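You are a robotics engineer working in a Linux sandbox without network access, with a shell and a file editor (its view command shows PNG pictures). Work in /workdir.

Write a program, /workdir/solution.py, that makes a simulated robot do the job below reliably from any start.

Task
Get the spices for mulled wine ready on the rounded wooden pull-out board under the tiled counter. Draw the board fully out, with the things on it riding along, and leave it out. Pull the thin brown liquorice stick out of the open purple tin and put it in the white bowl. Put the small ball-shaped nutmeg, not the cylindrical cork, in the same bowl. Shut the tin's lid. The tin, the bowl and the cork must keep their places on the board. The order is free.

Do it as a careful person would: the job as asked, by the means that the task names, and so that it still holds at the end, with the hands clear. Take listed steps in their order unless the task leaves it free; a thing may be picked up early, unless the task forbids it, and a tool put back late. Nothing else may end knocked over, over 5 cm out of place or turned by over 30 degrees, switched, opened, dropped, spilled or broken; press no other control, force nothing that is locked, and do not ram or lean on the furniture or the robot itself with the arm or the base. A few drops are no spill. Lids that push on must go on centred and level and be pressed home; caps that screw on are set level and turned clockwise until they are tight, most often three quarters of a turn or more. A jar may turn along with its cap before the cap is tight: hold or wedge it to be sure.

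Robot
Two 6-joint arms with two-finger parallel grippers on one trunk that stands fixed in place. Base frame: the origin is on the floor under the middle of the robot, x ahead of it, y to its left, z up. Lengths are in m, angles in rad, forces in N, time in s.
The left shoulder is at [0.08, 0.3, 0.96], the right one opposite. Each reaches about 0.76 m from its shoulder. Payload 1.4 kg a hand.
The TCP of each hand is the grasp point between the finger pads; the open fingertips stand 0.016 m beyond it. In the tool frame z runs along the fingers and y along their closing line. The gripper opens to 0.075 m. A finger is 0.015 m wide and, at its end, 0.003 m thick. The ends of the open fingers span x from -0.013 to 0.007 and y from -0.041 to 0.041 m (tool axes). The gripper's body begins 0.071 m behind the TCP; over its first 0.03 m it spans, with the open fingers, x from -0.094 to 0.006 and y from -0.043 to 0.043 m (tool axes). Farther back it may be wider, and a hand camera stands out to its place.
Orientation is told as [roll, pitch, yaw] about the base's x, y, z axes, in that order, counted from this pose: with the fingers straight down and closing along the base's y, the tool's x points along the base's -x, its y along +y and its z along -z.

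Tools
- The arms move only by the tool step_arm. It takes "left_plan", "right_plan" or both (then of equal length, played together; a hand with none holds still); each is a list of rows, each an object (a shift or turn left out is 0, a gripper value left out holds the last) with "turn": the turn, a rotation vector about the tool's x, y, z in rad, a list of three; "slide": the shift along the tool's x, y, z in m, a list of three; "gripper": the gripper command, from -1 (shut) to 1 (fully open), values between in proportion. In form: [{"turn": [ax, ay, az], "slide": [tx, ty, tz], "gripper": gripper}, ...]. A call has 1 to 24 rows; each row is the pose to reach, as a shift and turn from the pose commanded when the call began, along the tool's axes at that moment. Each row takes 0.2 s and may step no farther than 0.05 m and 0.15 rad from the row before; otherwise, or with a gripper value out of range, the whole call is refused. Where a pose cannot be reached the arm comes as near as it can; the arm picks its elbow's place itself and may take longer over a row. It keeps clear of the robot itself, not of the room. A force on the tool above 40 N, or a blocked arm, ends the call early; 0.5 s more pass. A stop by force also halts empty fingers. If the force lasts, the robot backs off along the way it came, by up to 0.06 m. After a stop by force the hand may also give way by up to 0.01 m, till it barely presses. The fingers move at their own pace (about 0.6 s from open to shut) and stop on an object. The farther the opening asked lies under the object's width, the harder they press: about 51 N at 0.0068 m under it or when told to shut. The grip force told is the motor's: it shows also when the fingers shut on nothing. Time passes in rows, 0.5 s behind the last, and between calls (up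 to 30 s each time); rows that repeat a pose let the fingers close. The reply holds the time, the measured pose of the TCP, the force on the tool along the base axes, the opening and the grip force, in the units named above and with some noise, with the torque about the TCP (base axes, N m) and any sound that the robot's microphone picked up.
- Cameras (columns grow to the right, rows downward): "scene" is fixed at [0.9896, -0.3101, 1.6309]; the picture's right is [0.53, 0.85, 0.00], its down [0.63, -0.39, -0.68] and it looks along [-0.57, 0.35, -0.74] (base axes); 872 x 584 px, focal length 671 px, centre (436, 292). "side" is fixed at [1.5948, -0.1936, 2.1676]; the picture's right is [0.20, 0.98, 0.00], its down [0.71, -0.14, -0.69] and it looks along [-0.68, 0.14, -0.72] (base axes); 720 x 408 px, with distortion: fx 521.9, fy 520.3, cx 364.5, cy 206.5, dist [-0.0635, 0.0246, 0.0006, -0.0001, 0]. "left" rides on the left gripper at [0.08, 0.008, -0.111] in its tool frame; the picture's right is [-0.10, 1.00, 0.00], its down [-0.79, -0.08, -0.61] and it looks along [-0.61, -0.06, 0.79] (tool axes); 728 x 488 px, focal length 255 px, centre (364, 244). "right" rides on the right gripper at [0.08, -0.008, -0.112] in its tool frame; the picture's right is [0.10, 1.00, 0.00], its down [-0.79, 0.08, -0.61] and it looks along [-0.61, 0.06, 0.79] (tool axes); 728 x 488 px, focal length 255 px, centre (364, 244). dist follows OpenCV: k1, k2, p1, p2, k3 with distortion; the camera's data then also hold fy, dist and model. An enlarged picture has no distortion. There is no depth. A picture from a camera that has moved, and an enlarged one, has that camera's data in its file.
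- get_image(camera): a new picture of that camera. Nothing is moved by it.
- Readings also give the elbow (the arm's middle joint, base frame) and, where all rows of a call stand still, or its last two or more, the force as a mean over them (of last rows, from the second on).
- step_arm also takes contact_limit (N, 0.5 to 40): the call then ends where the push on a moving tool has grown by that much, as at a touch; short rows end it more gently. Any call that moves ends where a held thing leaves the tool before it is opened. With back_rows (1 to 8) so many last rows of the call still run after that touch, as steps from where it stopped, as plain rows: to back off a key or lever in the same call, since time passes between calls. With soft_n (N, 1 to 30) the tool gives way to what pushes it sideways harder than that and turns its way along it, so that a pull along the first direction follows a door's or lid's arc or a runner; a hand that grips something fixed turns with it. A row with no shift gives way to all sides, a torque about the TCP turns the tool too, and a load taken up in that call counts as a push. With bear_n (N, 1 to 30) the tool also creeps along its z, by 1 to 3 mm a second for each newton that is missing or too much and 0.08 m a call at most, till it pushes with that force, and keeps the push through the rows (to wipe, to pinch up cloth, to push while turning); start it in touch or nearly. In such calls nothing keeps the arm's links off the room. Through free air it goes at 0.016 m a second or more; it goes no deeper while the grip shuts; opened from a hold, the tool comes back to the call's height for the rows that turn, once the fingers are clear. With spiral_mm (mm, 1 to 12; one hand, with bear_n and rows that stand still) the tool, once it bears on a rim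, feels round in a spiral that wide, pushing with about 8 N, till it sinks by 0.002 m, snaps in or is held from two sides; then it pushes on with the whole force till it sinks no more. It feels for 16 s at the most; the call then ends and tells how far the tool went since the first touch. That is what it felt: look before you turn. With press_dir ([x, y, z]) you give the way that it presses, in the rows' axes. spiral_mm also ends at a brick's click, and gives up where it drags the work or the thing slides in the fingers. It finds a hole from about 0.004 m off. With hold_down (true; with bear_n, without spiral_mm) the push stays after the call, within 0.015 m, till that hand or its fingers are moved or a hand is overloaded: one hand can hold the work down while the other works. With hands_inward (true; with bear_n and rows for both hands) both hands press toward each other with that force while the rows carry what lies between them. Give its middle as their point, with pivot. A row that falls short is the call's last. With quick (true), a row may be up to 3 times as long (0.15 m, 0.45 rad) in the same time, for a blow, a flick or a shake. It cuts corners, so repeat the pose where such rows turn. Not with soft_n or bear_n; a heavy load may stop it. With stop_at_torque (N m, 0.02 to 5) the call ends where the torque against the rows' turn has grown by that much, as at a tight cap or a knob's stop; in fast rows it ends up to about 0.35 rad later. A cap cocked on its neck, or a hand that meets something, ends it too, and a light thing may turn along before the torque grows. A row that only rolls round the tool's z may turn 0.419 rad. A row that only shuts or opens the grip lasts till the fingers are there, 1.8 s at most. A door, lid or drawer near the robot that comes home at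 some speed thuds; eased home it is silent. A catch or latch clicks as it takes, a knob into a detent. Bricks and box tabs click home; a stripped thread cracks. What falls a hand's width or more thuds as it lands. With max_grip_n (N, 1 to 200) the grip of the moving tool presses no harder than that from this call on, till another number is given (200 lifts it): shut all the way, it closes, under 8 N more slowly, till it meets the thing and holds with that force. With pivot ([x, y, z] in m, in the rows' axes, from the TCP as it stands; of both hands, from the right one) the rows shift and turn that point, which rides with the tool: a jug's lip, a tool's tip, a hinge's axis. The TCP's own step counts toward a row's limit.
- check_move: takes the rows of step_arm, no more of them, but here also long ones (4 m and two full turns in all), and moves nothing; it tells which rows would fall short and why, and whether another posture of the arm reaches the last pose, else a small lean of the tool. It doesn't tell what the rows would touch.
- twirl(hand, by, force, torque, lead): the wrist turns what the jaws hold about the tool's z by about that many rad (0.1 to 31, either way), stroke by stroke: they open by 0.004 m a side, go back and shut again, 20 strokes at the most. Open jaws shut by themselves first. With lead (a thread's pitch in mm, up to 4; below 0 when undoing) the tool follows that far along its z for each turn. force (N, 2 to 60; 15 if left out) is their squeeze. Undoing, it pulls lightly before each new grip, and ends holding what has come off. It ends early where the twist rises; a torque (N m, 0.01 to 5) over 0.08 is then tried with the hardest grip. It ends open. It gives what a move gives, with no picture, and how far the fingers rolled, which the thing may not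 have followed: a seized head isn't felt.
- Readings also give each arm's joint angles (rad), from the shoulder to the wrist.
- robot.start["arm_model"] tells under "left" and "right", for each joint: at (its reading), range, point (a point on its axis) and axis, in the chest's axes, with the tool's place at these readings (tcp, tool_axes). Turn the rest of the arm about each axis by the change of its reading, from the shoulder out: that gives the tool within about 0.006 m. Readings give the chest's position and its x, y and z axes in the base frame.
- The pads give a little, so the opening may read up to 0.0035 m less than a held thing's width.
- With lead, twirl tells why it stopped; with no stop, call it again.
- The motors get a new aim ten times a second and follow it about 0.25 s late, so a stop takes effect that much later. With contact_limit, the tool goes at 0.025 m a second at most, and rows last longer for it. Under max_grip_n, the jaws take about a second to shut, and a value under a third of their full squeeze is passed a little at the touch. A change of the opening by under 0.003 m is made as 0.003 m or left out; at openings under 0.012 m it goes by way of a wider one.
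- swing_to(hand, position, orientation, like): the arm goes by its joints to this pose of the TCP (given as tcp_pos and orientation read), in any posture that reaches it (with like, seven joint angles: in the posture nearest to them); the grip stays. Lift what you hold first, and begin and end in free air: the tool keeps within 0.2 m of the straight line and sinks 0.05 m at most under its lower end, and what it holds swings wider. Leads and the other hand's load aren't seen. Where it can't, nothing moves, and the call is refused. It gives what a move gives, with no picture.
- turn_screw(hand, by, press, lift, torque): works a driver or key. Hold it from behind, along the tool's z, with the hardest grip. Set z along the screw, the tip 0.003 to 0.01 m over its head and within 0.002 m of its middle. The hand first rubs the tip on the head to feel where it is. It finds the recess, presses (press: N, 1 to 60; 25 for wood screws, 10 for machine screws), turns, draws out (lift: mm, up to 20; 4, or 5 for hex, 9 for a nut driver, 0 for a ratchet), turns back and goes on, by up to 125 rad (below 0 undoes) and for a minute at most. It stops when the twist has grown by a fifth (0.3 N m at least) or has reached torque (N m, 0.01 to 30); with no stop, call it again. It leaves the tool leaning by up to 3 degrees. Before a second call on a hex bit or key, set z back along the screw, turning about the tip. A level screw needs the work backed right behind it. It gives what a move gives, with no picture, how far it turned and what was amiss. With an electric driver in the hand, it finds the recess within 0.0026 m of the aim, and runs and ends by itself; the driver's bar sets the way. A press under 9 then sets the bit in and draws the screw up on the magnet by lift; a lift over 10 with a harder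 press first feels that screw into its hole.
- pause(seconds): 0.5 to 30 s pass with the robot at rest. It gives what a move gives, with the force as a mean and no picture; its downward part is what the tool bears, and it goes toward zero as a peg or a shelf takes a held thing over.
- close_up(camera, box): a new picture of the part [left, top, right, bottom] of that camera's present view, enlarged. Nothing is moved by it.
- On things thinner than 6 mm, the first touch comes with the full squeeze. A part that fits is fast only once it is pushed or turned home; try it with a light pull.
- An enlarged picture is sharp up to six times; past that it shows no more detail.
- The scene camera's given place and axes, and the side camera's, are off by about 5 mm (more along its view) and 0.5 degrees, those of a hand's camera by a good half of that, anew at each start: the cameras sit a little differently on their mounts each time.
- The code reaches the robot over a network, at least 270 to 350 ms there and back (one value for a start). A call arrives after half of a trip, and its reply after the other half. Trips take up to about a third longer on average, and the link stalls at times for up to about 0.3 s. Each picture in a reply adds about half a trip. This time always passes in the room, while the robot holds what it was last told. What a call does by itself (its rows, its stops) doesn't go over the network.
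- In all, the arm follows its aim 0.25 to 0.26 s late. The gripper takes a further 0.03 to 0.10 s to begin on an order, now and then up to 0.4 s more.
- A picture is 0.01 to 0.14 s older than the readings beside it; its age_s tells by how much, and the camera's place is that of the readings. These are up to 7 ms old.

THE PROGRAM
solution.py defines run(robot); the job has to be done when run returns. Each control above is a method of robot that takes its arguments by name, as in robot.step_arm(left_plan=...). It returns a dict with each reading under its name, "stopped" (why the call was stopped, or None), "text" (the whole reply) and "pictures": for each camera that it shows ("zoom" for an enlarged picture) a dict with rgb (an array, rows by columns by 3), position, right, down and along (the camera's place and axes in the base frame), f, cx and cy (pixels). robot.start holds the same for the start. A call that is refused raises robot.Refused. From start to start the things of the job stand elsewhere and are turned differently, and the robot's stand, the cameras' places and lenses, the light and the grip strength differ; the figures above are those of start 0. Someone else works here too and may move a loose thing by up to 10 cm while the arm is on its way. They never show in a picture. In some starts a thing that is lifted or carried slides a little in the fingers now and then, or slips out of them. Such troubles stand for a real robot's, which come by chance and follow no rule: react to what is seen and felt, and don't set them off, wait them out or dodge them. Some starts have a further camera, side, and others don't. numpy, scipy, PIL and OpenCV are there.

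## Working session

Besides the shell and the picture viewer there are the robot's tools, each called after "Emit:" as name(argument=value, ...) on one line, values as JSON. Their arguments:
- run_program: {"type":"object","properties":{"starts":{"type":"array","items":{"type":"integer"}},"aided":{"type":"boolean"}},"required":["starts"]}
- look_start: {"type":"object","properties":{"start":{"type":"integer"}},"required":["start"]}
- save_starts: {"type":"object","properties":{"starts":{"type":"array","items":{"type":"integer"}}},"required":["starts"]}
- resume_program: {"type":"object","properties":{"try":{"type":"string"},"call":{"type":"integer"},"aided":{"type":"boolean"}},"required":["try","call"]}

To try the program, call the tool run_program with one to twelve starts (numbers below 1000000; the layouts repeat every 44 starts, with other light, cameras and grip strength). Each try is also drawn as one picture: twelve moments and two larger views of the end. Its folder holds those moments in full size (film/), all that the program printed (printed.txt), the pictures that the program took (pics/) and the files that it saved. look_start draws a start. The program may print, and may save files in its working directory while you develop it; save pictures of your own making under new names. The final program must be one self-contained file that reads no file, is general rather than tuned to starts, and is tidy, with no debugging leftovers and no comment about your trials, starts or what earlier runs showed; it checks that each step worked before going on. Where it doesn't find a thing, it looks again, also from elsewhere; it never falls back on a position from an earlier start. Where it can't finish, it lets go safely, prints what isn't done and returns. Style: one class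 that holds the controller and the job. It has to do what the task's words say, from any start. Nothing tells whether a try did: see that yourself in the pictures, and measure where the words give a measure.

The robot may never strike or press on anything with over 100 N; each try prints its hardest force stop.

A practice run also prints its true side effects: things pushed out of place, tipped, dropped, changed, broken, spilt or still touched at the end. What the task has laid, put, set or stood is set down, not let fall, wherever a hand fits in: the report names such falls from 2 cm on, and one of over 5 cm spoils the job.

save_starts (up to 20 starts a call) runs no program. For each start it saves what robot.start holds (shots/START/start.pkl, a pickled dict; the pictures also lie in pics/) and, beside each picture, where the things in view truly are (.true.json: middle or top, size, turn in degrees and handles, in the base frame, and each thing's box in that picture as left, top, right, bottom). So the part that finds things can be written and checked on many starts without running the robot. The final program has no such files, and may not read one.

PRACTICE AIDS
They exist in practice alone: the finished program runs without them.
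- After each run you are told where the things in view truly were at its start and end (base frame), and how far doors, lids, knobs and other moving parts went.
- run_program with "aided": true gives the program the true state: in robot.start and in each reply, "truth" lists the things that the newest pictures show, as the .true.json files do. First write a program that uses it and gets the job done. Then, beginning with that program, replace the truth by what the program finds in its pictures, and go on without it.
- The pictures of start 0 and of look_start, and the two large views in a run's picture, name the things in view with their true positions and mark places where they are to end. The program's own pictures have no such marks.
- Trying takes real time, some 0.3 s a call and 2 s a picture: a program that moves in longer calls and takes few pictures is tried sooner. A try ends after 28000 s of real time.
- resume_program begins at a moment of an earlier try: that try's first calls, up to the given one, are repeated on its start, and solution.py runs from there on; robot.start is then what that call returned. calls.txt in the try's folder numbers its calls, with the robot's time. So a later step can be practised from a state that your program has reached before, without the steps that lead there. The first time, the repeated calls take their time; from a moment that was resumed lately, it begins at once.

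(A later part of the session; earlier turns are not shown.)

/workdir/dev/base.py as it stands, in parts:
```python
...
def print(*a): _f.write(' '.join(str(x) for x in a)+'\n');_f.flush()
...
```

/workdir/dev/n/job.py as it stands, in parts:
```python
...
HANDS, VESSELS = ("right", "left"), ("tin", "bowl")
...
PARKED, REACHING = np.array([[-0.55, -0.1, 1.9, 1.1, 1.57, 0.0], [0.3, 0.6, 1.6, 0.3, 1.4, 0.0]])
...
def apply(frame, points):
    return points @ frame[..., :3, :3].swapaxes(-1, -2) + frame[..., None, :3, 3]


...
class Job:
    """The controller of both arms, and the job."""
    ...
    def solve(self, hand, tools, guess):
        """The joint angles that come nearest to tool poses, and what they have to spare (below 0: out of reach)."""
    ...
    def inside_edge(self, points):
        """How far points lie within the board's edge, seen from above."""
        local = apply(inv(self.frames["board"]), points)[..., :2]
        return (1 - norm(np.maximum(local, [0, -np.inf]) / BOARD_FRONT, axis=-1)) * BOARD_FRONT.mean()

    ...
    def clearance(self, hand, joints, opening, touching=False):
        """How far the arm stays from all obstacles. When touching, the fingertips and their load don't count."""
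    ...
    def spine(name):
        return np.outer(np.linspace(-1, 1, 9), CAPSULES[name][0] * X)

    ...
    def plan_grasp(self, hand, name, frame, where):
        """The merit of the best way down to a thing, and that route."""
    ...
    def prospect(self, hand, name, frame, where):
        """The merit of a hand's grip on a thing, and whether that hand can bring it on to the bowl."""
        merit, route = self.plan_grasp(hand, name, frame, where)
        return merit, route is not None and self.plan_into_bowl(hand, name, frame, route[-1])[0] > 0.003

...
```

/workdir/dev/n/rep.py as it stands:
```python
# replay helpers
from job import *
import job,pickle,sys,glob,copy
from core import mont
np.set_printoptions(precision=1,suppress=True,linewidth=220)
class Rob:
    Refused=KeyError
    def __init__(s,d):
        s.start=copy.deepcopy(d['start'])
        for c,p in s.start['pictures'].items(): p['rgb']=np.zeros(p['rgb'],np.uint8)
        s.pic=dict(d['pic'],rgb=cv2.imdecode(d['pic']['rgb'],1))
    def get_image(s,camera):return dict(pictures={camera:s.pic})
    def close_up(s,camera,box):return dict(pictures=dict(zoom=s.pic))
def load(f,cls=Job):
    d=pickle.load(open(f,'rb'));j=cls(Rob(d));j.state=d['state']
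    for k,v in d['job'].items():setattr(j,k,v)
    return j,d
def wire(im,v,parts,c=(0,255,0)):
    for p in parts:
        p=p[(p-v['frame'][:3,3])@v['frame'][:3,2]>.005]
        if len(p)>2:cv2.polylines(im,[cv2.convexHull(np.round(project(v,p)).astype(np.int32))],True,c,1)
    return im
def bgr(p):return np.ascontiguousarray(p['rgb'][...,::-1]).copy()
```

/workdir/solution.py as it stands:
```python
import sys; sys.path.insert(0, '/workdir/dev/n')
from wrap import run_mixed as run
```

```bash
cd /workdir; sed -n 420,840p dev/n/job.py
```

```text
        else:
            headings, leans, along = np.arange(24) * np.pi / 12, range(-1, 2), [0]
        heading, tilt, lean, along = (grid(headings, TILTS, leans, along) * [1, 1, 0.14, 0.01]).T
        tools = frame @ pose(np.outer(along, X)) @ pointing(heading, tilt, lean) @ pose([0.004, 0, -0.008])
        tips = apply(tools, np.vstack(finger_blocks(OPENINGS[name])[:2]))[..., 2].min(1)
        tools[:, 2, 3] += frame[2, 3] - CAPSULES[name][1] - tips
        bonus = -0.008 * np.abs(tilt - 0.35) - 0.016 * np.abs(lean) - 0.1 * np.abs(along)
        bonus -= 0.012 * np.abs(np.sin(heading)) * (name == "stick")
        routes = self.from_above(tools, 0.08 if where == "tin" else 0.06)
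        merit, k = self.choose(hand, routes, bonus, OPENINGS[name], least=-0.01 * (where == "tin"))
        return merit, None if k is None else routes[k]

    def set_downs(self, name, frame, tool, where, spots):
        """Ways to set a thing down at these spots: its frames there, the tool's routes, and how plain each is."""
        pitches = (-0.2, 0, 0.2) if name == "stick" else np.linspace(-0.6, 0.6, 7)
        index, yaw, pitch = grid(range(len(spots)), np.linspace(-np.pi, np.pi, 24, endpoint=False), pitches).T
        level = pose(spots[index.astype(int)]) @ turn(Z, yaw)
        frames = level @ pose(axes=frame[:3, :3])
        frames[:, 2, 3] = self.rest_height(name, where, frames)
        level[:, 2, 3] = frames[:, 2, 3] + 0.004 + CAPSULES[name][0] * np.abs(pitch)
        tools = level @ turn(tool[:3, 1], pitch) @ pose(-frame[:3, 3]) @ tool
        bonus = -0.001 * np.abs(yaw) - (0.025 if name == "stick" else 0.003) * np.abs(pitch)
        return frames, self.from_above(tools, 0.06), bonus

    def plan_into_bowl(self, hand, name, frame, tool):
        centre = self.frames["bowl"][:3, 3]
        spots = centre + np.vstack([0 * X, lathe([(0.018, 0)], 8)])
        frames, routes, bonus = self.set_downs(name, frame, tool, "bowl", spots)
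        bonus -= 0.1 * norm((frames[:, :3, 3] - centre)[:, :2], axis=1)
        for other in set(self.things) - {name}:
            gap = self.thing_distance(other, apply(frames, self.spine(name))).min(1) - CAPSULES[name][1]
            bonus += np.minimum(gap - 0.006, 0)
        merit, k = self.choose(hand, routes, bonus, 2 * CAPSULES[name][1] + 0.012)
        return (merit, None, None) if k is None else (merit, routes[k], frames[k])

    def prospect(self, hand, name, frame, where):
        """The merit of a hand's grip on a thing, and whether that hand can bring it on to the bowl."""
        merit, route = self.plan_grasp(hand, name, frame, where)
        return merit, route is not None and self.plan_into_bowl(hand, name, frame, route[-1])[0] > 0.003

    def plan_relay(self, hand, name, frame, tool):
        """A free spot on the board where this hand can set a thing down, best one that suits the other hand."""
        spots = apply(self.frames["board"], grid(np.arange(-0.12, 0.26, 0.02), np.arange(-0.28, 0.28, 0.02), [0.025]))
        other, urge = HANDS[hand == "right"], 0.012 * (1 + self.relays[name])
        reach = norm((spots - self.base(hand))[:, :2], axis=1)
        spots = spots[(self.distance(spots) > 0.024) & (self.inside_edge(spots) > 0.035) & (reach < 0.68)]
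        spots = spots[box_distance(apply(inv(self.frames["tin"]), spots), 0, [*TIN_HALF, 1]) > 0]
        spots = spots[norm(spots - self.frames["bowl"][:3, 3], axis=1) > BOWL_RADIUS + 0.02]
        frames, routes, bonus = self.set_downs(name, frame, tool, "board", spots)
        spines = apply(frames, self.spine(name))
        bonus += 0.3 * np.minimum(self.inside_edge(spines).min(1) - 0.05, 0)
        bonus += np.minimum(np.min([self.distance(spines + rise * Z) for rise in (0.015, 0.055)], (0, 2)) - 0.02, 0)
        bonus -= np.interp(norm((frames[:, :3, 3] - self.base(other))[:, :2], axis=1), (0.5, 0.68), (0, 0.8 * urge))
        best = (-np.inf, None, None)
        for _ in range(8):
            merit, k = self.choose(hand, routes, bonus, OPENINGS[name], 0.02)
            if k is None or merit < best[0]:
                break
            lid, self.lid = self.lid, 0.0
            onward, direct = self.prospect(other, name, frames[k], "board")
            self.lid = lid
            merit += np.clip(onward - 0.01, -urge, 0) if direct else -urge
            best = max(best, (merit, routes[k], frames[k]), key=lambda choice: choice[0])
            far = norm(apply(frames, self.spine(name)) - spines[k], axis=-1).max(1) > 0.04
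            frames, routes, bonus, spines = frames[far], routes[far], bonus[far], spines[far]
        return best

    # Motion

    def strides(self, hand, paths):
        """The length of each step along paths of joint angles, in which turns and the joints' own ways count."""
        tools = self.chain(hand, paths)[0]
        steps = inv(tools[..., :-1, :, :]) @ tools[..., 1:, :, :]
        return np.maximum.reduce([norm(steps[..., :3, 3], axis=-1), 0.25 * norm(turn_vector(steps), axis=-1),
                                  0.25 * np.abs(np.diff(paths, axis=-2)).max(-1)])

    def subdivide(self, hand, path, pace):
        """The way from the arm's present joint angles along a path, in even steps no longer than pace."""
        path = resample(np.vstack([self.joints(hand), path]), np.ones(len(path)), 8 * len(path) + 32)
        strides = self.strides(hand, path)
        return resample(path, strides, int(strides.sum() / pace) + 1)

    def play(self, hand, path, pace):
        """Moves the arm along a path in short stretches, each of which makes up for the lag of the one before.

        It goes on after a stop that the arm's strain accounts for.
        """
        path, stops = self.subdivide(hand, path, pace)[1:], 0
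        while len(path):
            count = int(np.ceil(len(path) / np.ceil(len(path) / 8)))
            tools = self.chain(hand, self.subdivide(hand, path[:count], pace)[:25], False)[0]
            moves = inv(tools[0]) @ tools[1:]
            self.step(hand, [{"slide": move[:3, 3].tolist(), "turn": turn_vector(move).tolist()} for move in moves])
            if self.state["stopped"]:
                stops += 1
                if stops > 2 or strain(self.joints(hand)) < 0.1:
                    raise RuntimeError(f"the {hand} arm was stopped: {self.state['stopped']}")
                count = np.argmin(norm(path[:count] - self.joints(hand), axis=1))
            path = path[count:]

    def step(self, hand, rows, **options):
        self.state = self.robot.step_arm(**{hand + "_plan": rows}, **options)

    def grip(self, hand, opening, force=200):
        for _ in range(3):
            self.step(hand, [{"gripper": 2 * opening / FULLY_OPEN - 1}], max_grip_n=force)
            if not self.state["stopped"]:
                return
        raise RuntimeError(f"the {hand} fingers were stopped: {self.state['stopped']}")

    def slide(self, hand, *tools, pace=0.012):
        """Moves the tool through these poses in straight lines."""
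        path = [self.tool(hand)]
        for tool in tools:
            move = inv(path[-1]) @ tool
            share = np.linspace(0, 1, int(norm(move[:3, 3]) / 0.02) + 2)[1:]
            path.extend(path[-1] @ pose(np.outer(share, move[:3, 3])) @ turn(turn_vector(move), share))
        path = np.array(path[1:])
        joints = self.solve(hand, path, self.joints(hand))[0]
        if norm((self.chain(hand, joints)[0] - path)[:, :3, 3], axis=1).max() > 0.02:
            raise RuntimeError(f"the {hand} arm doesn't reach that far")
        self.play(hand, joints, pace)

    def press(self, hand, force):
        """Lets the tool sink till it bears on what is under it."""
        self.step(hand, [{"slide": [0, 0, 0]}] * 10, bear_n=force, press_dir=(-self.tool(hand)[2, :3]).tolist())

    def settle(self, hand, tool, within=0.002):
        """Makes up for the arm's lag till the tool is at this pose; its height counts less."""
        for _ in range(3):
            now = self.tool(hand)
            if norm((tool - now)[:3, 3] * [1, 1, 0.4]) < within and norm(turn_vector(inv(now) @ tool)) < 0.03:
                break
            self.slide(hand, tool)

    def creep(self, hand, start, end):
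        """Takes the tool along a line in short steps, each of which makes up for the lag of the one before."""
        way = (end - start)[:3, 3]
        self.settle(hand, start, 0.003)
        for share in np.linspace(0, 1, int(norm(way) / 0.012) + 2)[1:]:
            self.slide(hand, pose(share * way) @ start)

    def travel(self, hand, goal):
        """Takes the arm to these joint angles on a short curve that keeps clear; a load stays over the board."""
        start, share = self.joints(hand), np.linspace(0, 1, 41)[:, None]
        line = start + share * (goal - start)
        bends = np.hstack([3 * share * (1 - share) ** 2, 3 * share ** 2 * (1 - share)])
        margin = 0.045 if self.error[hand].any() else 0.06
        low, high = self.limits(hand)
        best = np.zeros((2, 6))
        for spread in (0,) + (0.4, 0.3, 0.2, 0.14, 0.1, 0.07, 0.05, 0.03) * 4:
            noise = spread * self.random.normal(size=(40 if spread else 1, 2, 6)) * [0.7, 1, 1.3, 1.5, 1, 0.7]
            tries = best + noise * (self.random.random(noise.shape) < 0.6)
            tries[0] = best
            curves = np.clip(line + bends @ tries, low, high)
            strides = self.strides(hand, curves)
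            paths = np.array([resample(curve, lengths, 28) for curve, lengths in zip(curves, strides)])
            gaps, places = self.clearance(hand, paths, self.opening(hand)), self.chain(hand, paths)[0][..., :3, 3]
            toll = 1 + 20 * np.maximum(1 - gaps / margin, 0) ** 2 + 500 * np.maximum(0.01 - gaps, 0) + 5 * strain(paths)
            if self.held:
                toll += 20 * np.maximum(0.04 - self.inside_edge(places), 0)
            cost = toll.mean(1) * strides.sum(1) + 0.5 * norm(np.diff(places, axis=1), axis=2).sum(1)
            k = np.argmin(cost + 0.01 * norm(tries, axis=2).sum(1))
            best, gap, ends = tries[k], gaps[k].min(), gaps[k, [0, -1]].min()
            if gap >= margin if spread == 0 else spread == 0.03 and gap > 0.9 * min(margin, ends):
                break
        path = self.subdivide(hand, curves[k, 1:], 0.008)
        if self.clearance(hand, path, self.opening(hand)).min() < min(0.01, ends - 0.002):
            raise RuntimeError(f"no clear path for the {hand} arm")
        self.play(hand, path[1:], 0.014 if self.held else 0.028)
        if norm((self.tool(hand) - self.chain(hand, goal)[0])[:3, 3]) > 0.035:
            raise RuntimeError(f"the {hand} arm is held up")

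    def approach(self, hand, tool):
        """Brings the tool to a pose in free air, after the other arm has made room."""
        if self.working != hand:
            self.park()
        self.working = hand
        goal, slack = self.solve(hand, tool, REACHING)
        if slack < -0.02:
            raise RuntimeError(f"the {hand} hand can't get there")
        self.travel(hand, goal)
        self.settle(hand, tool, 0.004)

    def park(self):
        if self.working:
            self.travel(self.working, PARKED)
        self.working = None

    # Seeing

    def align(self, view, edges, twists, spread):
        """Moves an outline along twists till it lies on the picture's edges.

        Gives the shift along each twist, its covariance, and how many points lie on an edge and are in sight.
        """
        points, normals, hues = edges
        motion = twists[:, :3] + np.cross(twists[:, 3:], points[:, None])
        stiffness, root = inv(spread), np.linalg.cholesky(spread)

        def pixels(shifts):
            return project(view, points + np.tensordot(shifts, motion, (-1, 1)))

        shift = np.zeros(len(twists))
        for scale, reach in ((1, 14), (0.7, 12), (0.4, 9), (0.2, 6), (0.1, 4)):
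            tries = np.vstack([shift, shift + scale * self.random.normal(size=(400, len(shift))) @ root.T])
            merit = np.clip(contrast(view, pixels(tries), normals, hues, reach)[0], -0.1, 0.35).sum(1)
            shift = tries[np.argmax(merit - 0.1 * (tries @ stiffness * tries).sum(1))]
        for reach in (10, 6, 4, 3, 2, 2):
            at, offsets = pixels(shift), np.arange(-2 * reach, 2 * reach + 1)
            slopes = ((pixels(shift + 1e-4 * np.eye(len(shift))) - at) * normals).sum(-1) / 1e-4
            drop, seen = contrast(view, at + offsets[:, None, None] * normals, normals, hues, 1.5 + reach / 4)
            weight, seen = np.maximum(drop, 0) ** 3, seen[2 * reach]
            peak = offsets[(weight * np.exp(-0.5 * (offsets / reach) ** 2)[:, None]).argmax(0)]
            weight *= np.abs(offsets[:, None] - peak) <= 3
            miss = offsets @ weight / (weight.sum(0) + 1e-9)
            trust = np.minimum(weight.max(0) / 0.25 ** 3, 1) * seen
            for _ in range(5):
                pull = slopes * trust / (1 + (2 * miss / reach) ** 2) ** 2 / (3 * reach)
                firmness = pull @ slopes.T + stiffness
                change = np.linalg.solve(firmness, pull @ miss - stiffness @ shift)
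                shift, miss = shift + change, miss - change @ slopes
        return shift, inv(firmness), ((np.abs(miss) < 2.5) & (trust > 0.2)).sum(), max(seen.sum(), 60)

    def edges(self, view, *names):
        parts = [(part, HUES[name]) for name in names for part in self.parts(name)]
        others = {"tin", "bowl", "counter" if "board" in names else "tin"} - set(names)
        edges = outline(view, *zip(*parts), self.parts(*others))
        if names[0] in ("board", "counter"):
            front = apply(inv(self.frames[names[0]]), edges[0])[:, 0] > (0.02 if names[0] == "board" else -0.001)
            edges = [column[front] for column in edges]
        return edges

    def fit(self, view, name, guesses, spread, least=0.45):
        """Finds where a modelled thing stands, starting from each guess; spread is in its x, y and yaw."""
        known, fits = dict(self.frames), []
        for guess in guesses:
            self.frames[name] = guess
            twists = np.array([[*guess[:3, 0], 0, 0, 0], [*guess[:3, 1], 0, 0, 0], [*np.cross(guess[:3, 3], Z), *Z]])
            (x, y, yaw), _, hits, seen = self.align(view, self.edges(view, name), twists, np.diag(spread) ** 2)
            fits.append((hits, hits > least * seen, guess @ pose([x, y, 0]) @ turn(Z, yaw)))
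        _, found, frame = max(fits, key=lambda fit: fit[:2])
        self.frames = {**known, name: frame} if found else known
        return found

    def seek(self, view, name):
        """Looks for a vessel round its old place, for it may have been moved."""
        guesses = self.frames[name] @ pose(np.vstack([0 * X, lathe([(0.04, 0), (0.08, 0)], 8)]))
        if name == "tin":
            guesses = (guesses[:, None] @ turn(Z, [0, -0.45, 0.45])).reshape(-1, 4, 4)
        return self.fit(view, name, guesses, (0.02, 0.02, 0.15 if name == "tin" else 0.001), 0.55)

    def picture(self, camera, around=None):
        """A view from a camera where it is believed to be; a fixed one is enlarged round the given points."""
        if camera in HANDS or around is None:
            view = make_view(self.robot.get_image(camera=camera)["pictures"][camera])
        else:
            whole = make_view(self.robot.start["pictures"][camera])
            pixels, size = project(whole, around), whole["clear"].shape[::-1]
            low, high = np.clip([pixels.min(0) - 10, pixels.max(0) + 10], 0, size)
            half = max(*(high - low) / size, 0.2) * np.array(size) / 2
            middle = np.clip((low + high) / 2, half, size - half)
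            box = [int(value) for value in (*(middle - half), *(middle + half))]
            view = make_view(self.robot.close_up(camera=camera, box=box)["pictures"]["zoom"])
        view["frame"] = view["frame"] @ pose(self.camera_shift[camera])
        if camera in HANDS:
            view["frame"] = self.tool(camera) @ inv(self.chain(camera, self.joints(camera), False)[0]) @ view["frame"]
        for hand in HANDS:
            blocks, links = self.arm_parts(hand)
            own = [*blocks[:4], np.vstack(blocks[4:7])]
            view["clear"] &= ~(cover(view, own, 3) if hand == camera else cover(view, blocks + links, 8))
        return view

    def look(self, camera, around=None):
        """A view that agrees with the models, or None. The scene camera moves the models, the others follow."""
        view = self.picture(camera, np.vstack(self.parts("tin", "bowl")) if around is None else around)
        if camera == "scene":
            for name, yaw in (("tin", 0.05), ("bowl", 0.001)):
                if not self.fit(view, name, [self.frames[name]], (0.012, 0.012, yaw), 0.55):
                    self.seek(view, name)
            return view
        if camera in HANDS:
            before, points, axes = self.chain(camera, self.joints(camera))
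            twists = -np.vstack([np.c_[np.cross(points, axes), axes], np.eye(6)[:3]])
            spread = self.doubt[camera] + np.diag(JOINT_PLAY ** 2)
        else:
            twists, spread = -np.c_[view["frame"][:3, :3].T, np.zeros((3, 3))], 0.02 ** 2 * np.eye(3)
        shift, doubt, hits, seen = self.align(view, self.edges(view, "tin", "bowl"), twists, spread)
        view["matched"] = hits > 0.55 * seen
        if view["matched"] and camera in HANDS:
            self.error[camera], self.doubt[camera] = self.error[camera] + shift, doubt
            view["frame"] = self.tool(camera) @ inv(before) @ view["frame"]
        elif view["matched"]:
            self.camera_shift[camera] += shift
            view["frame"] = view["frame"] @ pose(shift)
        return view if view["matched"] or camera in HANDS else None

    def peer(self, hand, target, side=0.0):
        """Takes a hand's camera to where it sees a point well."""
        toward = target - self.base(hand)
        swing, tilt, away = grid(np.linspace(-1.2, 1.2, 13), np.linspace(0.3, 1.1, 9), np.linspace(0.13, 0.25, 5)).T
        axes = pointing(np.arctan2(toward[1], toward[0]) + swing, tilt)
        tools = pose(target) @ axes @ pose(-0.02 * X - np.outer(away, Z))
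        bonus = -0.02 * np.abs(swing - side) - 0.02 * np.abs(tilt - 0.55) - 0.1 * away
        k = self.choose(hand, tools[:, None], bonus, self.opening(hand), 0.055, False)[1]
        if k is None:
            raise RuntimeError(f"the {hand} hand finds no place to look from")
        self.approach(hand, tools[k])

    def calibrate(self, hand):
        """Before a hand starts to work, it looks at the tin till its views match the models."""
        count = 2 if not self.error[hand].any() else int(self.working != hand)
        for side in (0.0, 0.5, -0.5, 0.25, -0.25, 0.8):
            if count:
                self.peer(hand, self.frames["tin"][:3, 3] + 0.04 * Z, side)
                count -= self.look(hand)["matched"]
        if count:
            self.park()
            self.look("scene")
            raise RuntimeError(f"the {hand} camera doesn't make out the tin")
        if "nutmeg" not in self.things:
            self.spot("nutmeg", [hand])

    def centre_camera(self, hand):
        """Finds from the fingers in its picture how a hand's camera sits on its mount."""
        view = make_view(self.robot.start["pictures"][hand])
        tool = self.chain(hand, self.joints(hand), False)[0]
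        edges = outline(view, [apply(tool, block) for block in finger_blocks(self.opening(hand))[:4]], [GREY] * 4)
        sides = apply(inv(tool), edges[0])[:, 2] > FINGER[2][0] + 0.002
        twists, spread = -np.c_[view["frame"][:3, :3].T, np.zeros((3, 3))], np.diag([0.003, 0.003, 0.005]) ** 2
        shift, _, hits, seen = self.align(view, [column[sides] for column in edges], twists, spread)
        self.camera_shift[hand] = shift * (hits > 0.2 * seen)

    def surface(self, view, where, name):
        """The pixels in which the tin's floor or lid, the bowl's inside or the board could show this thing."""
        shown, _, *lid = self.parts(where, "tin")
        hiding = self.parts("tin", "bowl", "counter") if where == "board" else lid
        hiding.append(swell(apply(self.lid_frame(), CLASP), 0.008))
        top = shown[:, 2].max()
        hidden = ~cover(view, [shown[shown[:, 2] > top - 0.001]]) | cover(view, hiding)
        for other, frame in self.things.items():
            if other != name and self.whereabouts[other] == where:
                halo = CAPSULES[other][1] * (3.5 if where == "board" else 1.3)
                hidden |= cover(view, [swell(apply(frame, self.spine(other)), halo)])
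        if where == "board":
            hidden |= view["hues"][PURPLE] > 0.25
        above = view["frame"][2, 3] > top + 0.015
        return view["clear"] & (cv2.dilate(np.uint8(hidden), np.ones((5, 5))) == 0) & above

    @staticmethod
    def evidence(view, shades, surface, frames, half, radius):
        """How sharply a ball's or a rod's outline shows at each of these frames: -0.4 to 0.6, 0 where hidden."""
        ends = (np.arange(12 if radius > 0.008 else 4) + 0.5) * np.pi / (6 if radius > 0.008 else 2)
        sides = grid(np.linspace(-1, 1, int(half / 0.0025) + 2)[1:-1], (-np.pi / 2, np.pi / 2))
        along, angle = np.vstack([np.c_[np.sign(np.cos(ends)), ends], sides]).T[:, None, :, None]
        centre, axis = frames[:, None, :3, 3], frames[:, None, :3, 0]
        ray = unit(centre - view["frame"][:3, 3])
        across = unit(np.cross(axis, ray))
        lengthwise, sidewise = np.cos(angle) * np.cross(ray, across), np.sin(angle) * across
        if half > radius / 2:
            squash = np.abs((ray * axis).sum(-1, keepdims=True))
            rim = centre + (half + radius) * along * axis + radius * (squash * lengthwise + sidewise)
        else:
            rim = centre + radius * (lengthwise + sidewise)
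        pixels = np.linspace(*(project(view, rim + off * (lengthwise + sidewise)) for off in (-0.005, 0.005)), 6)
        profiles = np.array([sample(shade, pixels) for shade in shades])
        steps = profiles[:, 2:] - profiles[:, :-2] - 0.35 * np.maximum(profiles[:, -1:] - profiles[:, :1], 0)
        steps = np.clip(steps, 0, 1).max(0) * np.array([0.85, 1, 1, 0.85])[:, None, None]
        return ((steps.max(0) - 0.4) * sample(surface, pixels[[0, -2]]).all(0)).mean(1)

    def search(self, view, name, where, near=None):
        """The best evidence for a thing on one surface, or close to a frame there, and its frame."""
        half, radius = CAPSULES[name]
        if near is not None:
            spots = near[:3, 3] + grid(*[np.arange(-0.015, 0.016, 0.003)] * 2, [0])
        elif where == "board":
            spots = apply(self.frames["board"], grid(np.arange(-0.15, 0.28, 0.004), np.arange(-0.32, 0.32, 0.004), [0]))
            spots = spots[(self.inside_edge(spots) > 0) & (apply(inv(self.frames["counter"]), spots)[:, 0] > 0.02)]
        else:
            reach = TIN_HALF - radius if where == "tin" else (0.03, 0.03)
            spots = apply(self.frames[where], grid(*(np.arange(-r, r, 0.003) for r in reach), [0]))
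        shades = [view["logs"] @ np.float32(cue) for cue in BACKDROPS[where]]
        surface = self.surface(view, where, name)

        def rate(tries, half):
            frames = pose(tries[:, :3]) @ turn(Z, tries[:, 3]) @ turn(Y, np.pi / 2 * (name == "cork"))
            frames[:, 2, 3] = self.rest_height(name, where, frames)
            return self.evidence(view, shades, surface, frames, half, radius), frames

        spots = np.c_[spots, np.zeros(len(spots))]
        spots = spots[np.argsort(-rate(spots, 0.0 if name == "stick" else half)[0])[:300]]
        tries = np.vstack([spots + [0, 0, 0, k * np.pi / 20] for k in range(20 if name == "stick" else 1)])
        best = tries[np.argmax(rate(tries, half)[0])]
        for scale in (1, 1, 0.5):
            steps = scale * self.random.normal(size=(400, 4)) * [0.002 + half / 4, 0.002, 0, 0.06 * (name == "stick")]
            tries = best + steps @ turn(Z, best[3]).T
            best = tries[np.argsort(-rate(tries, half)[0])[:25]].mean(0)
        score, frames = rate(best[None], half)
        return score[0], frames[0]

    def recognise(self, view, name, lenience=0.0):
        """Tells whether a thing shows in a view. Its place is noted, or forgotten if that is seen to be empty."""
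        searches, in_sight = [], 1
        if name in self.things:
            known, where = self.things[name], self.whereabouts[name]
            pixels = project(view, swell(apply(known, self.spine(name)), 1.3 * CAPSULES[name][1]))
            in_sight = sample(self.surface(view, where, name), pixels).mean()
            searches.append((where, known, (NEEDED[name][where] - KNOWN) * max(in_sight, 0.7)))
        if in_sight > 0.5:
            lifted = name in self.laid
            less = {"tin": KNOWN * (name == "stick" and not lifted), "bowl": 0, "board": lenience}
            searches += [(where, None, needed - less[where]) for where, needed in NEEDED[name].items()
                         if where != "bowl" or lifted]
        finds = []
        for where, near, needed in searches:
            score, frame = self.search(view, name, where, near)
            if score > needed and not (where == "board" and self.mistakable(view, name, frame, score)):
                finds.append((score - needed, frame, where))
        if finds:
            _, self.things[name], self.whereabouts[name] = max(finds, key=lambda find: find[0])
        elif in_sight > 0.85:
```

```bash
cd /workdir; sed -n 840,1240p dev/n/job.py
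```

```text
        elif in_sight > 0.85:
            self.things.pop(name, None)
        return bool(finds)

    def forget(self, name):
        """Forgets where a thing and all those outside the bowl lie, so that they are sought anew."""
        self.things = {other: frame for other, frame in self.things.items()
                       if other != name and self.whereabouts[other] == "bowl"}

    def mistakable(self, view, name, frame, score):
        """Whether a find may as well be another thing: a cork seen from straight above, a ball that fits a cork."""
        if name == "cork":
            return unit((view["frame"] - frame)[:3, 3])[2] > 0.975
        return name == "nutmeg" and self.search(view, "cork", "board", frame)[0] > score - 0.1

    def spot(self, name, cameras, lenience=0.0):
        """Looks for a thing with these cameras as they stand, and for the cork till that is found.

        From the fixed cameras' height the cork can look like a ball, so they seek the nutmeg only beside it.
        """
        for camera in cameras:
            anywhere = name not in self.things or "cork" not in self.things or self.whereabouts[name] == "board"
            around = np.vstack(self.parts("tin", "bowl", *["board"] * anywhere))
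            view = self.look(camera, around[apply(inv(self.frames["counter"]), around)[:, 0] > 0])
            if view is None:
                continue
            cork_known = "cork" in self.things or self.recognise(view, "cork")
            if (cork_known or name == "stick" or camera in HANDS) and self.recognise(view, name, lenience):
                return True
        return False

    def locate(self, name):
        """Finds a thing: as the cameras stand, then with the arms out of the way, then from close by.

        The more views have failed, the less evidence will do on the board.
        """
        if self.working and name in self.things and self.spot(name, [self.working]):
            return
        self.park()
        if self.spot(name, self.fixed_cameras):
            return
        tin = self.frames["tin"]
        likely = self.things[name][:3, 3] if name in self.things else tin[:3, 3] + 0.1 * tin[:3, 0] * (name == "nutmeg")
        targets = likely, tin[:3, 3], self.frames["bowl"][:3, 3]
        for failed, (target, hand, side) in enumerate(product(targets, HANDS, (0.0, 0.6, -0.6))):
            self.peer(hand, target, side)
            if self.spot(name, [hand], min(0.015 * failed, KNOWN)):
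                return
        self.forget(name)
        raise RuntimeError(f"the {name} is nowhere to be seen")

    def find_vessels(self, camera):
        """Finds the tin by its colour, and the bowl round it."""
        self.frames = {}
        view = self.picture(camera, grid((0.2, 0.9), (-0.6, 0.6), [BOARD_TOP]))
        purple = np.uint8((view["hues"][PURPLE] > 0.25) & view["clear"])
        _, _, sizes, centres = cv2.connectedComponentsWithStats(purple)
        if len(sizes) < 2:
            return False
        eye = view["frame"][:3, 3]
        ray = view["frame"][:3, :3] @ np.append(centres[1 + sizes[1:, -1].argmax()] - view["centre"], view["f"])
        middle = eye + ray * (BOARD_TOP + 0.06 - eye[2]) / ray[2] - 0.06 * Z
        view = self.picture(camera, middle + lathe([(0.35, 0)]))
        around = pose(middle) @ turn(Z, np.arange(18) * np.pi / 9)
        return (self.fit(view, "tin", around @ pose(-0.02 * X), (0.02, 0.02, 0.2))
                and self.fit(view, "bowl", around @ pose(0.22 * X), (0.06, 0.06, 0.001))
                and self.fit(view, "tin", [self.frames["tin"]] * 3, (0.01, 0.01, 0.1)))

    def find_counter(self, camera):
        """Finds the counter's edge behind the tin."""
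        view = self.look(camera, apply(self.frames["tin"], lathe([(0.4, 0)])))
        guesses = self.frames["tin"] @ pose(np.outer([-0.08, -0.12, -0.16], X))
        return view is not None and self.fit(view, "counter", guesses, (0.03, 0.001, 0.02), 0.25)

    def find_board(self, camera, side):
        """Finds the board's edge round the vessels. Till then the arms reckon with a board that is well out."""
        middle = (self.frames["tin"] + self.frames["bowl"])[:3, 3] / 2
        across = apply(inv(self.frames["counter"]), middle)[0, 1] + np.linspace(-0.15, 0.15, 7)
        guesses = self.frames["counter"] @ pose(grid((0.04, 0.1, 0.16), across, [0]))
        self.frames["board"] = guesses[len(guesses) // 2]
        if camera in HANDS:
            self.peer(camera, middle + self.frames["tin"][:3, :3] @ [0.1, 0, 0.05], side)
        view = self.look(camera, middle + lathe([(0.4, 0)]))
        return view is not None and view["matched"] and self.fit(view, "board", guesses, (0.03, 0.03, 0.001), 0.5)

    def survey(self):
        """Takes the arms aside, and finds the vessels, the counter and the board, each with any camera that can."""
        self.park()
        for hand in HANDS:
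            self.play(hand, [PARKED], 0.028)
        if not all(any(map(find, self.fixed_cameras)) for find in (self.find_vessels, self.find_counter)):
            return False
        viewpoints = *product(self.fixed_cameras, [0.0]), *product(HANDS, (0.0, -0.6))
        found = any(self.find_board(camera, side) for camera, side in viewpoints)
        self.park()
        self.look("scene")
        self.places = {name: inv(self.frames["board"]) @ self.frames[name] for name in VESSELS}
        return found

    # The job

    def pull(self, hand, outward, room):
        """Pulls at the board in short steps. Gives how far the hand came and whether it met the stop."""
        start, moved = self.tool(hand)[:3, 3], [0.0, 0.0]
        for asked in np.arange(0.01, room + 0.1, 0.01):
            slide = self.tool(hand)[:3, :3].T @ outward * 0.01
            self.step(hand, [{"slide": (slide * share).tolist()} for share in (0.5, 1)])
            moved.append((self.tool(hand)[:3, 3] - start) @ outward)
            if self.opening(hand) < BOARD_THICKNESS / 2:
                break
            if self.state["stopped"] or asked - moved[-1] > 0.05:
                return moved[-1], moved[-1] > room - 0.04
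            if moved[-1] > room - 0.04 and asked > 0.025 and moved[-1] - moved[-3] < 0.01:
                return moved[-1], True
        return moved[-1], False

    def draw_board(self):
        """Tells whether the board is at its stop; if not, pinches its edge and pulls it there."""
        if self.drawn is not None:
            self.park()
            self.look("scene")
            back = (self.drawn - self.travels()).min()
            if back < 0.006:
                return True
            self.frames["board"], self.drawn = self.frames["board"] @ pose(-back * X), None
        hand, board = "right", self.frames["board"]
        outward, room = board[:3, 0], BOARD_OUT - (inv(self.frames["counter"]) @ board)[0, 3]
        self.spot("nutmeg", self.fixed_cameras)
        self.calibrate(hand)
        angle, swing, tilt, side = np.radians(grid(range(-30, 61, 5), range(-30, 31, 10), (0, 6, 12), (-90, 90))).T
        rim = np.c_[np.cos(angle), np.sin(angle)]
        normal = unit(np.c_[rim / BOARD_FRONT, 0 * angle])
        inside = np.c_[rim * BOARD_FRONT, 0 * angle - BOARD_THICKNESS / 2] - 0.022 * normal
        heading = np.arctan2(-normal[:, 1], -normal[:, 0]) + swing
        grips = pose(inside) @ pointing(heading, np.pi / 2 - tilt) @ turn(Z, side)
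        shifts = np.stack([0.07 * normal, 0 * normal, 0 * normal + (room + 0.02) * X, 0.06 * normal + room * X], 1)
        routes = board @ pose(shifts) @ grips[:, None]
        bonus = -0.015 * tilt - 0.005 * np.abs(swing) - 0.003 * np.abs(angle - 0.35)
        k = self.choose(hand, routes, bonus, FULLY_OPEN, 0.02, False)[1]
        if k is None:
            raise RuntimeError("the board's edge is out of reach")
        self.grip(hand, FULLY_OPEN)
        self.approach(hand, routes[k, 0])
        self.creep(hand, routes[k, 0], routes[k, 1])
        self.grip(hand, 0.0)
        moved, at_stop = self.pull(hand, outward, room)
        self.slide(hand, pose(-0.012 * outward * at_stop) @ self.tool(hand))
        self.grip(hand, FULLY_OPEN)
        self.slide(hand, pose(board[:3, :3] @ shifts[k, 0]) @ self.tool(hand))
        if self.ride(moved * outward) @ outward > moved - 0.02 and at_stop:
            self.drawn = self.travels()
        return self.drawn is not None

    def travels(self):
        """How far the tin and the bowl are from the counter's edge."""
        return np.array([(inv(self.frames["counter"]) @ self.frames[name])[0, 3] for name in VESSELS])

    def ride(self, guess):
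        """Measures how far the board has carried its things, and moves their models along."""
        tin, corners = self.frames["tin"], np.vstack(self.parts("tin", "bowl"))
        view = self.picture("scene", np.vstack([corners, corners + guess]))
        bowl = self.frames.pop("bowl")
        if not self.fit(view, "tin", pose(np.outer([1, 0.7, 0.35, 0], guess)) @ tin, (0.02, 0.008, 0.03)):
            self.frames["tin"] = pose(guess) @ tin
        shift = (self.frames["tin"] - tin)[:3, 3]
        self.frames.update(bowl=pose(shift) @ bowl, board=pose(shift) @ self.frames["board"])
        self.things = {name: pose(shift) @ frame for name, frame in self.things.items()}
        self.fit(view, "bowl", [self.frames["bowl"]], (0.01, 0.01, 0.001))
        return shift

    def hand_for(self, name):
        """The hand that takes a thing best, and if it can, straight on to the bowl."""
        merits = {}
        for hand in HANDS:
            merit, direct = self.prospect(hand, name, self.things[name], self.whereabouts[name])
            merits[hand] = merit + 0.006 * (1 + self.relays[name]) * direct
        if max(merits.values()) == -np.inf:
            self.forget(name)
            raise RuntimeError(f"no hand can get at the {name}")
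        return max(merits, key=merits.get)

    def hover(self, hand, name):
        """Brings the hand over a thing and looks at it again, till it lies as planned. Gives the way down."""
        where = self.whereabouts[name]
        for _ in range(4):
            planned = self.things[name]
            route = self.plan_grasp(hand, name, planned, where)[1]
            if route is None:
                break
            self.approach(hand, route[0])
            self.spot(name, [hand] + self.fixed_cameras)
            if name not in self.things or self.whereabouts[name] != where:
                break
            move = inv(planned) @ self.things[name]
            if norm(move[:3, 3] * [0.4 if name == "stick" else 1, 1, 1]) < 0.008 and abs(move[1, 0]) < 0.15:
                return pose((self.things[name] - planned)[:3, 3]) @ route
        raise RuntimeError(f"the {name} isn't where the {hand} hand can take it")

    def pick(self, name):
        """Sets the fingertips down on both sides of a thing, grips it and lifts it."""
        hand = self.hand_for(name)
        self.calibrate(hand)
        self.grip(hand, OPENINGS[name])
        route = self.hover(hand, name)
        self.settle(hand, route[0])
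        self.slide(hand, route[2])
        self.settle(hand, route[2], 0.0015)
        self.slide(hand, pose(0.005 * Z) @ route[3], pace=0.006)
        self.press(hand, 2)
        self.grip(hand, 0.0, 25)
        self.held = name, inv(route[3]) @ self.things.pop(name)
        self.check_hold(hand)
        self.laid[name] = None
        self.slide(hand, route[0] @ inv(route[3]) @ self.tool(hand))
        self.settle(hand, route[0], 0.005)

    def check_hold(self, hand):
        name = self.held[0]
        if not 0.8 < self.opening(hand) / CAPSULES[name][1] < 3:
            self.held = None
            raise RuntimeError(f"the {hand} hand doesn't hold the {name}")

    def arrive(self, hand, tool):
        """Brings the tool to a pose over the board, and makes sure that the bowl still stands where it stood."""
        bowl = self.frames["bowl"]
        self.approach(hand, tool)
        self.look("scene")
        if norm((self.frames["bowl"] - bowl)[:3, 3]) > 0.015:
            raise RuntimeError("the bowl has been moved")
        self.look(hand)
        self.settle(hand, tool, 0.003)

    def put_down(self, hand):
        """Sets the held thing down in the bowl or, if that is out of reach, on the board for the other hand."""
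        self.check_hold(hand)
        (name, grasp), tool = self.held, self.tool(hand)
        merit, route, frame = self.plan_into_bowl(hand, name, tool @ grasp, tool)
        where = "bowl" if merit > (-0.006 if hand == "right" else 0.0) else "board"
        if where == "board":
            _, route, frame = self.plan_relay(hand, name, tool @ grasp, tool)
        if route is None:
            raise RuntimeError(f"no place to set the {name} down")
        self.arrive(hand, route[0])
        self.check_hold(hand)
        self.slide(hand, route[2])
        self.slide(hand, route[3], pace=0.006)
        self.settle(hand, route[3], 0.004)
        self.check_hold(hand)
        self.grip(hand, self.opening(hand) + 0.014)
        self.held, self.things[name] = None, frame
        self.whereabouts[name] = self.laid[name] = where
        self.relays[name] += where == "board"
        self.slide(hand, route[0])

    def bring(self, name, *goals):
        """Tells whether a thing is seen on one of these surfaces; if not, moves it on."""
        if not self.held:
            self.locate(name)
            if self.whereabouts[name] in goals:
                return True
            self.pick(name)
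        self.put_down(self.working)
        return False

    def see_lid(self):
        """Finds the tin anew, and the angle at which its lid's outline shows best. Tells whether it shows at all."""
        tin, lid = self.frames["tin"], self.lid
        view = self.picture("scene", apply(tin, rounded_box(TIN_HALF + 0.05, (0, 0.17))))
        for widely, angles in ((False, (0, 15, 30, 50, 70, 90, 110)), (True, (0, 110))):
            fits = [(0, lid, tin)]
            for self.lid in np.radians(angles):
                self.frames["tin"] = tin
                if self.seek(view, "tin") if widely else self.fit(view, "tin", [tin], (0.012, 0.012, 0.08)):
                    points, normals, hues = self.edges(view, "tin")
                    drop, seen = contrast(view, project(view, points), normals, hues, 3)
                    merit = (np.clip(drop, 0, 0.3) - 0.13)[seen].sum() * (1.3 if self.lid == lid else 1)
                    fits.append((merit, self.lid, self.frames["tin"]))
            merit, self.lid, self.frames["tin"] = max(fits, key=lambda fit: fit[0])
            if merit > 0:
                return True
        return False

    def shut_lid(self):
        """Tells whether the lid is seen to be shut; if not, guides it down with the shut fingers."""
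        self.park()
        seen = self.see_lid()
        if self.lid == 0:
            return seen
        lid = self.lid
        arc = turn(Y, np.linspace(lid, 0, 9)) @ pose([-0.075, 0, LID_THICKNESS + 0.003])
        tips = (self.frames["tin"] @ pose(HINGE) @ arc)[:, :3, 3]
        tips = np.vstack([tips[0] + 0.04 * self.lid_frame()[:3, 2], tips])
        swing, tilt = grid(np.linspace(-0.6, 0.6, 9), np.radians([48, 55, 62, 69])).T
        axes = pose(axes=self.frames["tin"][:3, :3]) @ pointing(np.pi + swing, tilt) @ pose(-0.016 * Z)
        routes, bonus = pose(tips) @ axes[:, None], -0.005 * np.abs(swing) - 0.01 * np.abs(tilt - 0.96)
        self.lid = 0.0
        hand, k = self.choose_hand(routes[:, :-1], bonus, 0.0)
        self.lid = lid
        if k is None:
            raise RuntimeError("the lid is out of reach")
        self.calibrate(hand)
        self.grip(hand, 0.0)
        self.approach(hand, routes[k, 0])
        self.slide(hand, *routes[k, 1:], pace=0.008)
        self.press(hand, 3)
        self.lid = 0.0
        self.slide(hand, pose(0.07 * Z) @ self.tool(hand))
        return False

    def keep_bowl(self):
        """Tells whether the bowl is seen in its place on the board; if not, pinches its rim and slides it back."""
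        self.park()
        self.look("scene")
        tin_way, way = ((self.frames["board"] @ self.places[name] - self.frames[name])[:3, 3] for name in VESSELS)
        if min(norm(way), norm(way - tin_way)) < 0.035:
            return True
        angle, side, tilt = np.radians(grid(range(0, 360, 15), (-90, 90), range(0, 51, 10))).T
        rim = pose(self.frames["bowl"][:3, 3]) @ turn(Z, angle) @ pose(BOWL_PINCH) @ turn(Y, BOWL_FLARE)
        above, tools = rim @ pose(0.05 * Z) @ pointing(side, tilt), rim @ pointing(side, tilt)
        routes = np.stack([above, tools, pose(way) @ tools, pose(way) @ above], 1)
        hand, k = self.choose_hand(routes, 0.005 * np.abs(tools[:, :3, 1] @ unit(way)) - 0.005 * tilt, OPENINGS["bowl"])
        if k is None:
            raise RuntimeError("the bowl's rim is out of reach")
        self.calibrate(hand)
        self.grip(hand, OPENINGS["bowl"])
        self.arrive(hand, routes[k, 0])
        self.creep(hand, routes[k, 0], routes[k, 1])
        self.grip(hand, 0.0, 25)
        self.creep(hand, self.tool(hand), pose(way) @ self.tool(hand))
        self.grip(hand, OPENINGS["bowl"])
        self.frames["bowl"] = pose(way) @ self.frames["bowl"]
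        self.things.update({name: pose(way) @ frame for name, frame in self.things.items()
                            if self.whereabouts[name] == "bowl"})
        self.slide(hand, routes[k, 3])
        return False

    def back_off(self):
        """Draws an empty working hand back from whatever it has met."""
        hand = self.working
        if self.held and self.opening(hand) < 0.8 * CAPSULES[self.held[0]][1]:
            self.held = None
        if hand and not self.held:
            self.grip(hand, min(self.opening(hand) + 0.02, FULLY_OPEN))
            self.step(hand, [{"slide": [0, 0, -0.01 * row]} for row in range(1, 6)])

    def let_go(self):
        """Lowers a thing that is still held till it touches, and opens the hand."""
        if self.held:
            hand = self.working
            down, height = -self.tool(hand)[2, :3], self.tool(hand)[2, 3] - BOARD_TOP - 0.012
            rows = [{"slide": (down * depth).tolist()} for depth in np.linspace(0, height, 24)]
            self.step(hand, rows, contact_limit=15)
            self.held = None
            self.back_off()

    def withdraw(self):
        """Takes the hands clear, and tells whether the tin and the bowl have kept their places on the board."""
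        self.park()
        self.look("scene")
        moves = [inv(self.frames["board"] @ place) @ self.frames[name] for name, place in self.places.items()]
        return all(norm(move[:3, 3]) < 0.05 and norm(turn_vector(move)) < 0.5 for move in moves)

    def persist(self, tries, step, *arguments):
        """Repeats a step till it tells that it is done."""
        for _ in range(tries):
            try:
                if step(*arguments):
                    return True
            except (RuntimeError, self.robot.Refused) as trouble:
                print(trouble)
                self.back_off()
        self.let_go()
        return False

    def run(self):
        """Goes through the job twice: the second round finds that each part still holds, or mends it."""
        for hand in HANDS:
            self.centre_camera(hand)
        if not self.persist(3, self.survey):
            print("Nothing done: the tin, the bowl, the counter or the board was not found.")
            return
        done = {"lid shut": False}
        for _ in range(2):
            done["board out"] = self.persist(4, self.draw_board)
            self.persist(3, self.keep_bowl)
            if self.persist(8, self.bring, "stick", "board", "bowl"):
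                done["lid shut"] = self.persist(5, self.shut_lid)
            for name in ("nutmeg", "stick"):
                done[f"{name} in the bowl"] = self.persist(8, self.bring, name, "bowl")
                done[f"{name} set down there, not let fall"] = self.laid.get(name) == "bowl"
        done["hands clear, tin and bowl in place"] = self.persist(3, self.withdraw)
        missing = [goal for goal, reached in done.items() if not reached]
        print("Not done: " + "; ".join(missing) if missing else "Done.")


def run(robot):
    Job(robot).run()
```

```bash
cd /workdir/dev/n; cat ev13.py; python3 - <<'E'
s=open('job.py').read()
a='other, urge = HANDS[hand == "right"], 0.012 * (1 + self.relays[name])\n'
assert a in s
s=s.replace(a,'other, urge = HANDS[hand == "right"], 0.012 * (1 + self.relays[name]) ** 2\n')
a='''        bonus += 0.3 * np.minimum(self.inside_edge(spines).min(1) - 0.05, 0)
'''
assert a in s
s=s.replace(a,'''        bonus -= np.interp(self.inside_edge(spines).min(1), (0, 0.02, 0.05), (0.01 + urge, 0.009, 0))
''')
open('job.py','w').write(s)
E
diff job_v12.py job.py
```

```text
# the second relay (lid shut, left hand) under variants of the planner
from rep import *
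import inspect,textwrap,time
src=textwrap.dedent(inspect.getsource(Job.plan_relay))
V={'old':src,'more':src.replace('range(8)','range(8 * (1 + self.relays[name]))'),'urge':src.replace('0.012 * (1 + self.relays[name])','0.012 * (1 + self.relays[name]) ** 2')}
V['both']=V['more'].replace('0.012 * (1 + self.relays[name])','0.012 * (1 + self.relays[name]) ** 2')
F={}
for k,t in V.items():
    g=dict(vars(job));exec(t,g);F[k]=g['plan_relay']
for r in sys.argv[1:]:
    for f in sorted(glob.glob('/workdir/runs/%s/v*.pkl'%r)):
        d=pickle.load(open(f,'rb'));J=d['job']
        if not('hover' in d['caller'] and d['camera']=='left' and J['lid']==0 and J['whereabouts']['nutmeg']=='bowl' and 'stick' in J['things']):continue
        j,d=load(f);fr=j.things['stick'];route=j.plan_grasp('left','stick',fr,'board')[1];del j.things['stick'];j.relays['stick']=1;o=[]
        for k,fn in F.items():
            t=time.time();m,ro,g=fn(j,'left','stick',fr,route[0]@inv(route[0])@route[-1]);t=time.time()-t
            gap=j.clearance('left',j.solve('left',ro,REACHING)[0],.026,True).min();p=j.prospect('right','stick',g,'board')
            o.append('%s: %.0f gap %.0f edge %.0f onward %.0f %s %.0fs'%(k,m*1e3,gap*1e3,1e3*j.inside_edge(apply(g,j.spine('stick'))).min(),p[0]*1e3,p[1],t))
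        print(r[4:],*o,sep=' | ');break
463c463
<         other, urge = HANDS[hand == "right"], 0.012 * (1 + self.relays[name])
---
>         other, urge = HANDS[hand == "right"], 0.012 * (1 + self.relays[name]) ** 2
470c470
<         bonus += 0.3 * np.minimum(self.inside_edge(spines).min(1) - 0.05, 0)
---
>         bonus -= np.interp(self.inside_edge(spines).min(1), (0, 0.02, 0.05), (0.01 + urge, 0.009, 0))
655c655
<         known, best = self.frames.get(name), (0, None)
---
>         known, fits = dict(self.frames), []
660,665c660,663
<             if hits > least * seen and hits > best[0]:
<                 best = (hits, guess @ pose([x, y, 0]) @ turn(Z, yaw))
<         del self.frames[name]
<         if best[0] or known is not None:
<             self.frames[name] = best[1] if best[0] else known
<         return best[0] > 0
---
>             fits.append((hits, hits > least * seen, guess @ pose([x, y, 0]) @ turn(Z, yaw)))
>         _, found, frame = max(fits, key=lambda fit: fit[:2])
>         self.frames = {**known, name: frame} if found else known
>         return found
672c670
<         return self.fit(view, name, guesses, (0.02, 0.02, 0.15 if name == "tin" else 0.001), 0.8)
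---
>         return self.fit(view, name, guesses, (0.02, 0.02, 0.15 if name == "tin" else 0.001), 0.55)
```

```bash
cd /workdir/dev/n; cat > ev14.py <<'E'
# relays (first and second) under the old and the new planner
from rep import *
import inspect,textwrap,time,job_v12
V={'v12':textwrap.dedent(inspect.getsource(job_v12.Job.plan_relay)),'new':textwrap.dedent(inspect.getsource(Job.plan_relay))}
F={}
for k,t in V.items():
    g=dict(vars(job));exec(t,g);F[k]=g['plan_relay']
for r in sys.argv[1:]:
    for f in sorted(glob.glob('/workdir/runs/%s/v*.pkl'%r)):
        d=pickle.load(open(f,'rb'));J=d['job']
        if not('hover' in d['caller'] and d['camera']=='left' and J['lid']==0 and J['whereabouts']['nutmeg']=='bowl' and 'stick' in J['things']):continue
        j,d=load(f);fr=j.things['stick'];route=j.plan_grasp('left','stick',fr,'board')[1];del j.things['stick'];j.relays['stick']=1;o=[]
        for k,fn in F.items():
            t=time.time();m,ro,g=fn(j,'left','stick',fr,route[-1]);t=time.time()-t
            gap=j.clearance('left',j.solve('left',ro,REACHING)[0],.026,True).min();p=j.prospect('right','stick',g,'board')
            o.append('%s: %.0f gap %.0f edge %.0f onward %.0f %s %.0fs'%(k,m*1e3,gap*1e3,1e3*j.inside_edge(apply(g,j.spine('stick'))).min(),p[0]*1e3,p[1],t))
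        print(r[4:],*o,sep=' | ');break
E
export OMP_NUM_THREADS=1 OPENBLAS_NUM_THREADS=1; nproc; ls /workdir/runs | grep -E '^05[0-9]' | xargs -P 4 -n 4 python3 ev14.py
```

```text
1
start68 | v12: 13 gap 22 edge 33 onward 15 True 1s | new: 13 gap 22 edge 33 onward 15 True 1s
start118 | v12: 11 gap 18 edge 25 onward 15 True 1s | new: 11 gap 18 edge 25 onward 15 True 1s
start112 | v12: 13 gap 20 edge 31 onward 15 True 1s | new: 13 gap 20 edge 31 onward 15 True 1s
start113 | v12: 7 gap 23 edge 25 onward 15 True 1s | new: 7 gap 23 edge 25 onward 15 True 1s
start200 | v12: 14 gap 19 edge 37 onward 15 True 1s | new: 14 gap 19 edge 37 onward 15 True 1s
start85 | v12: -23 gap 32 edge 54 onward -inf False 8s | new: -24 gap 14 edge 18 onward 13 True 8s
start79 | v12: -22 gap 24 edge 54 onward -inf False 11s | new: -17 gap 6 edge 24 onward 10 True 8s
```

```bash
cd /workdir; cp dev/n/job.py dev/n/job_v13.py; cp dev/n/stub.py solution.py; cat solution.py
```

```text
import sys; sys.path.insert(0, '/workdir/dev/n')
from wrap import run_assisted as run
```

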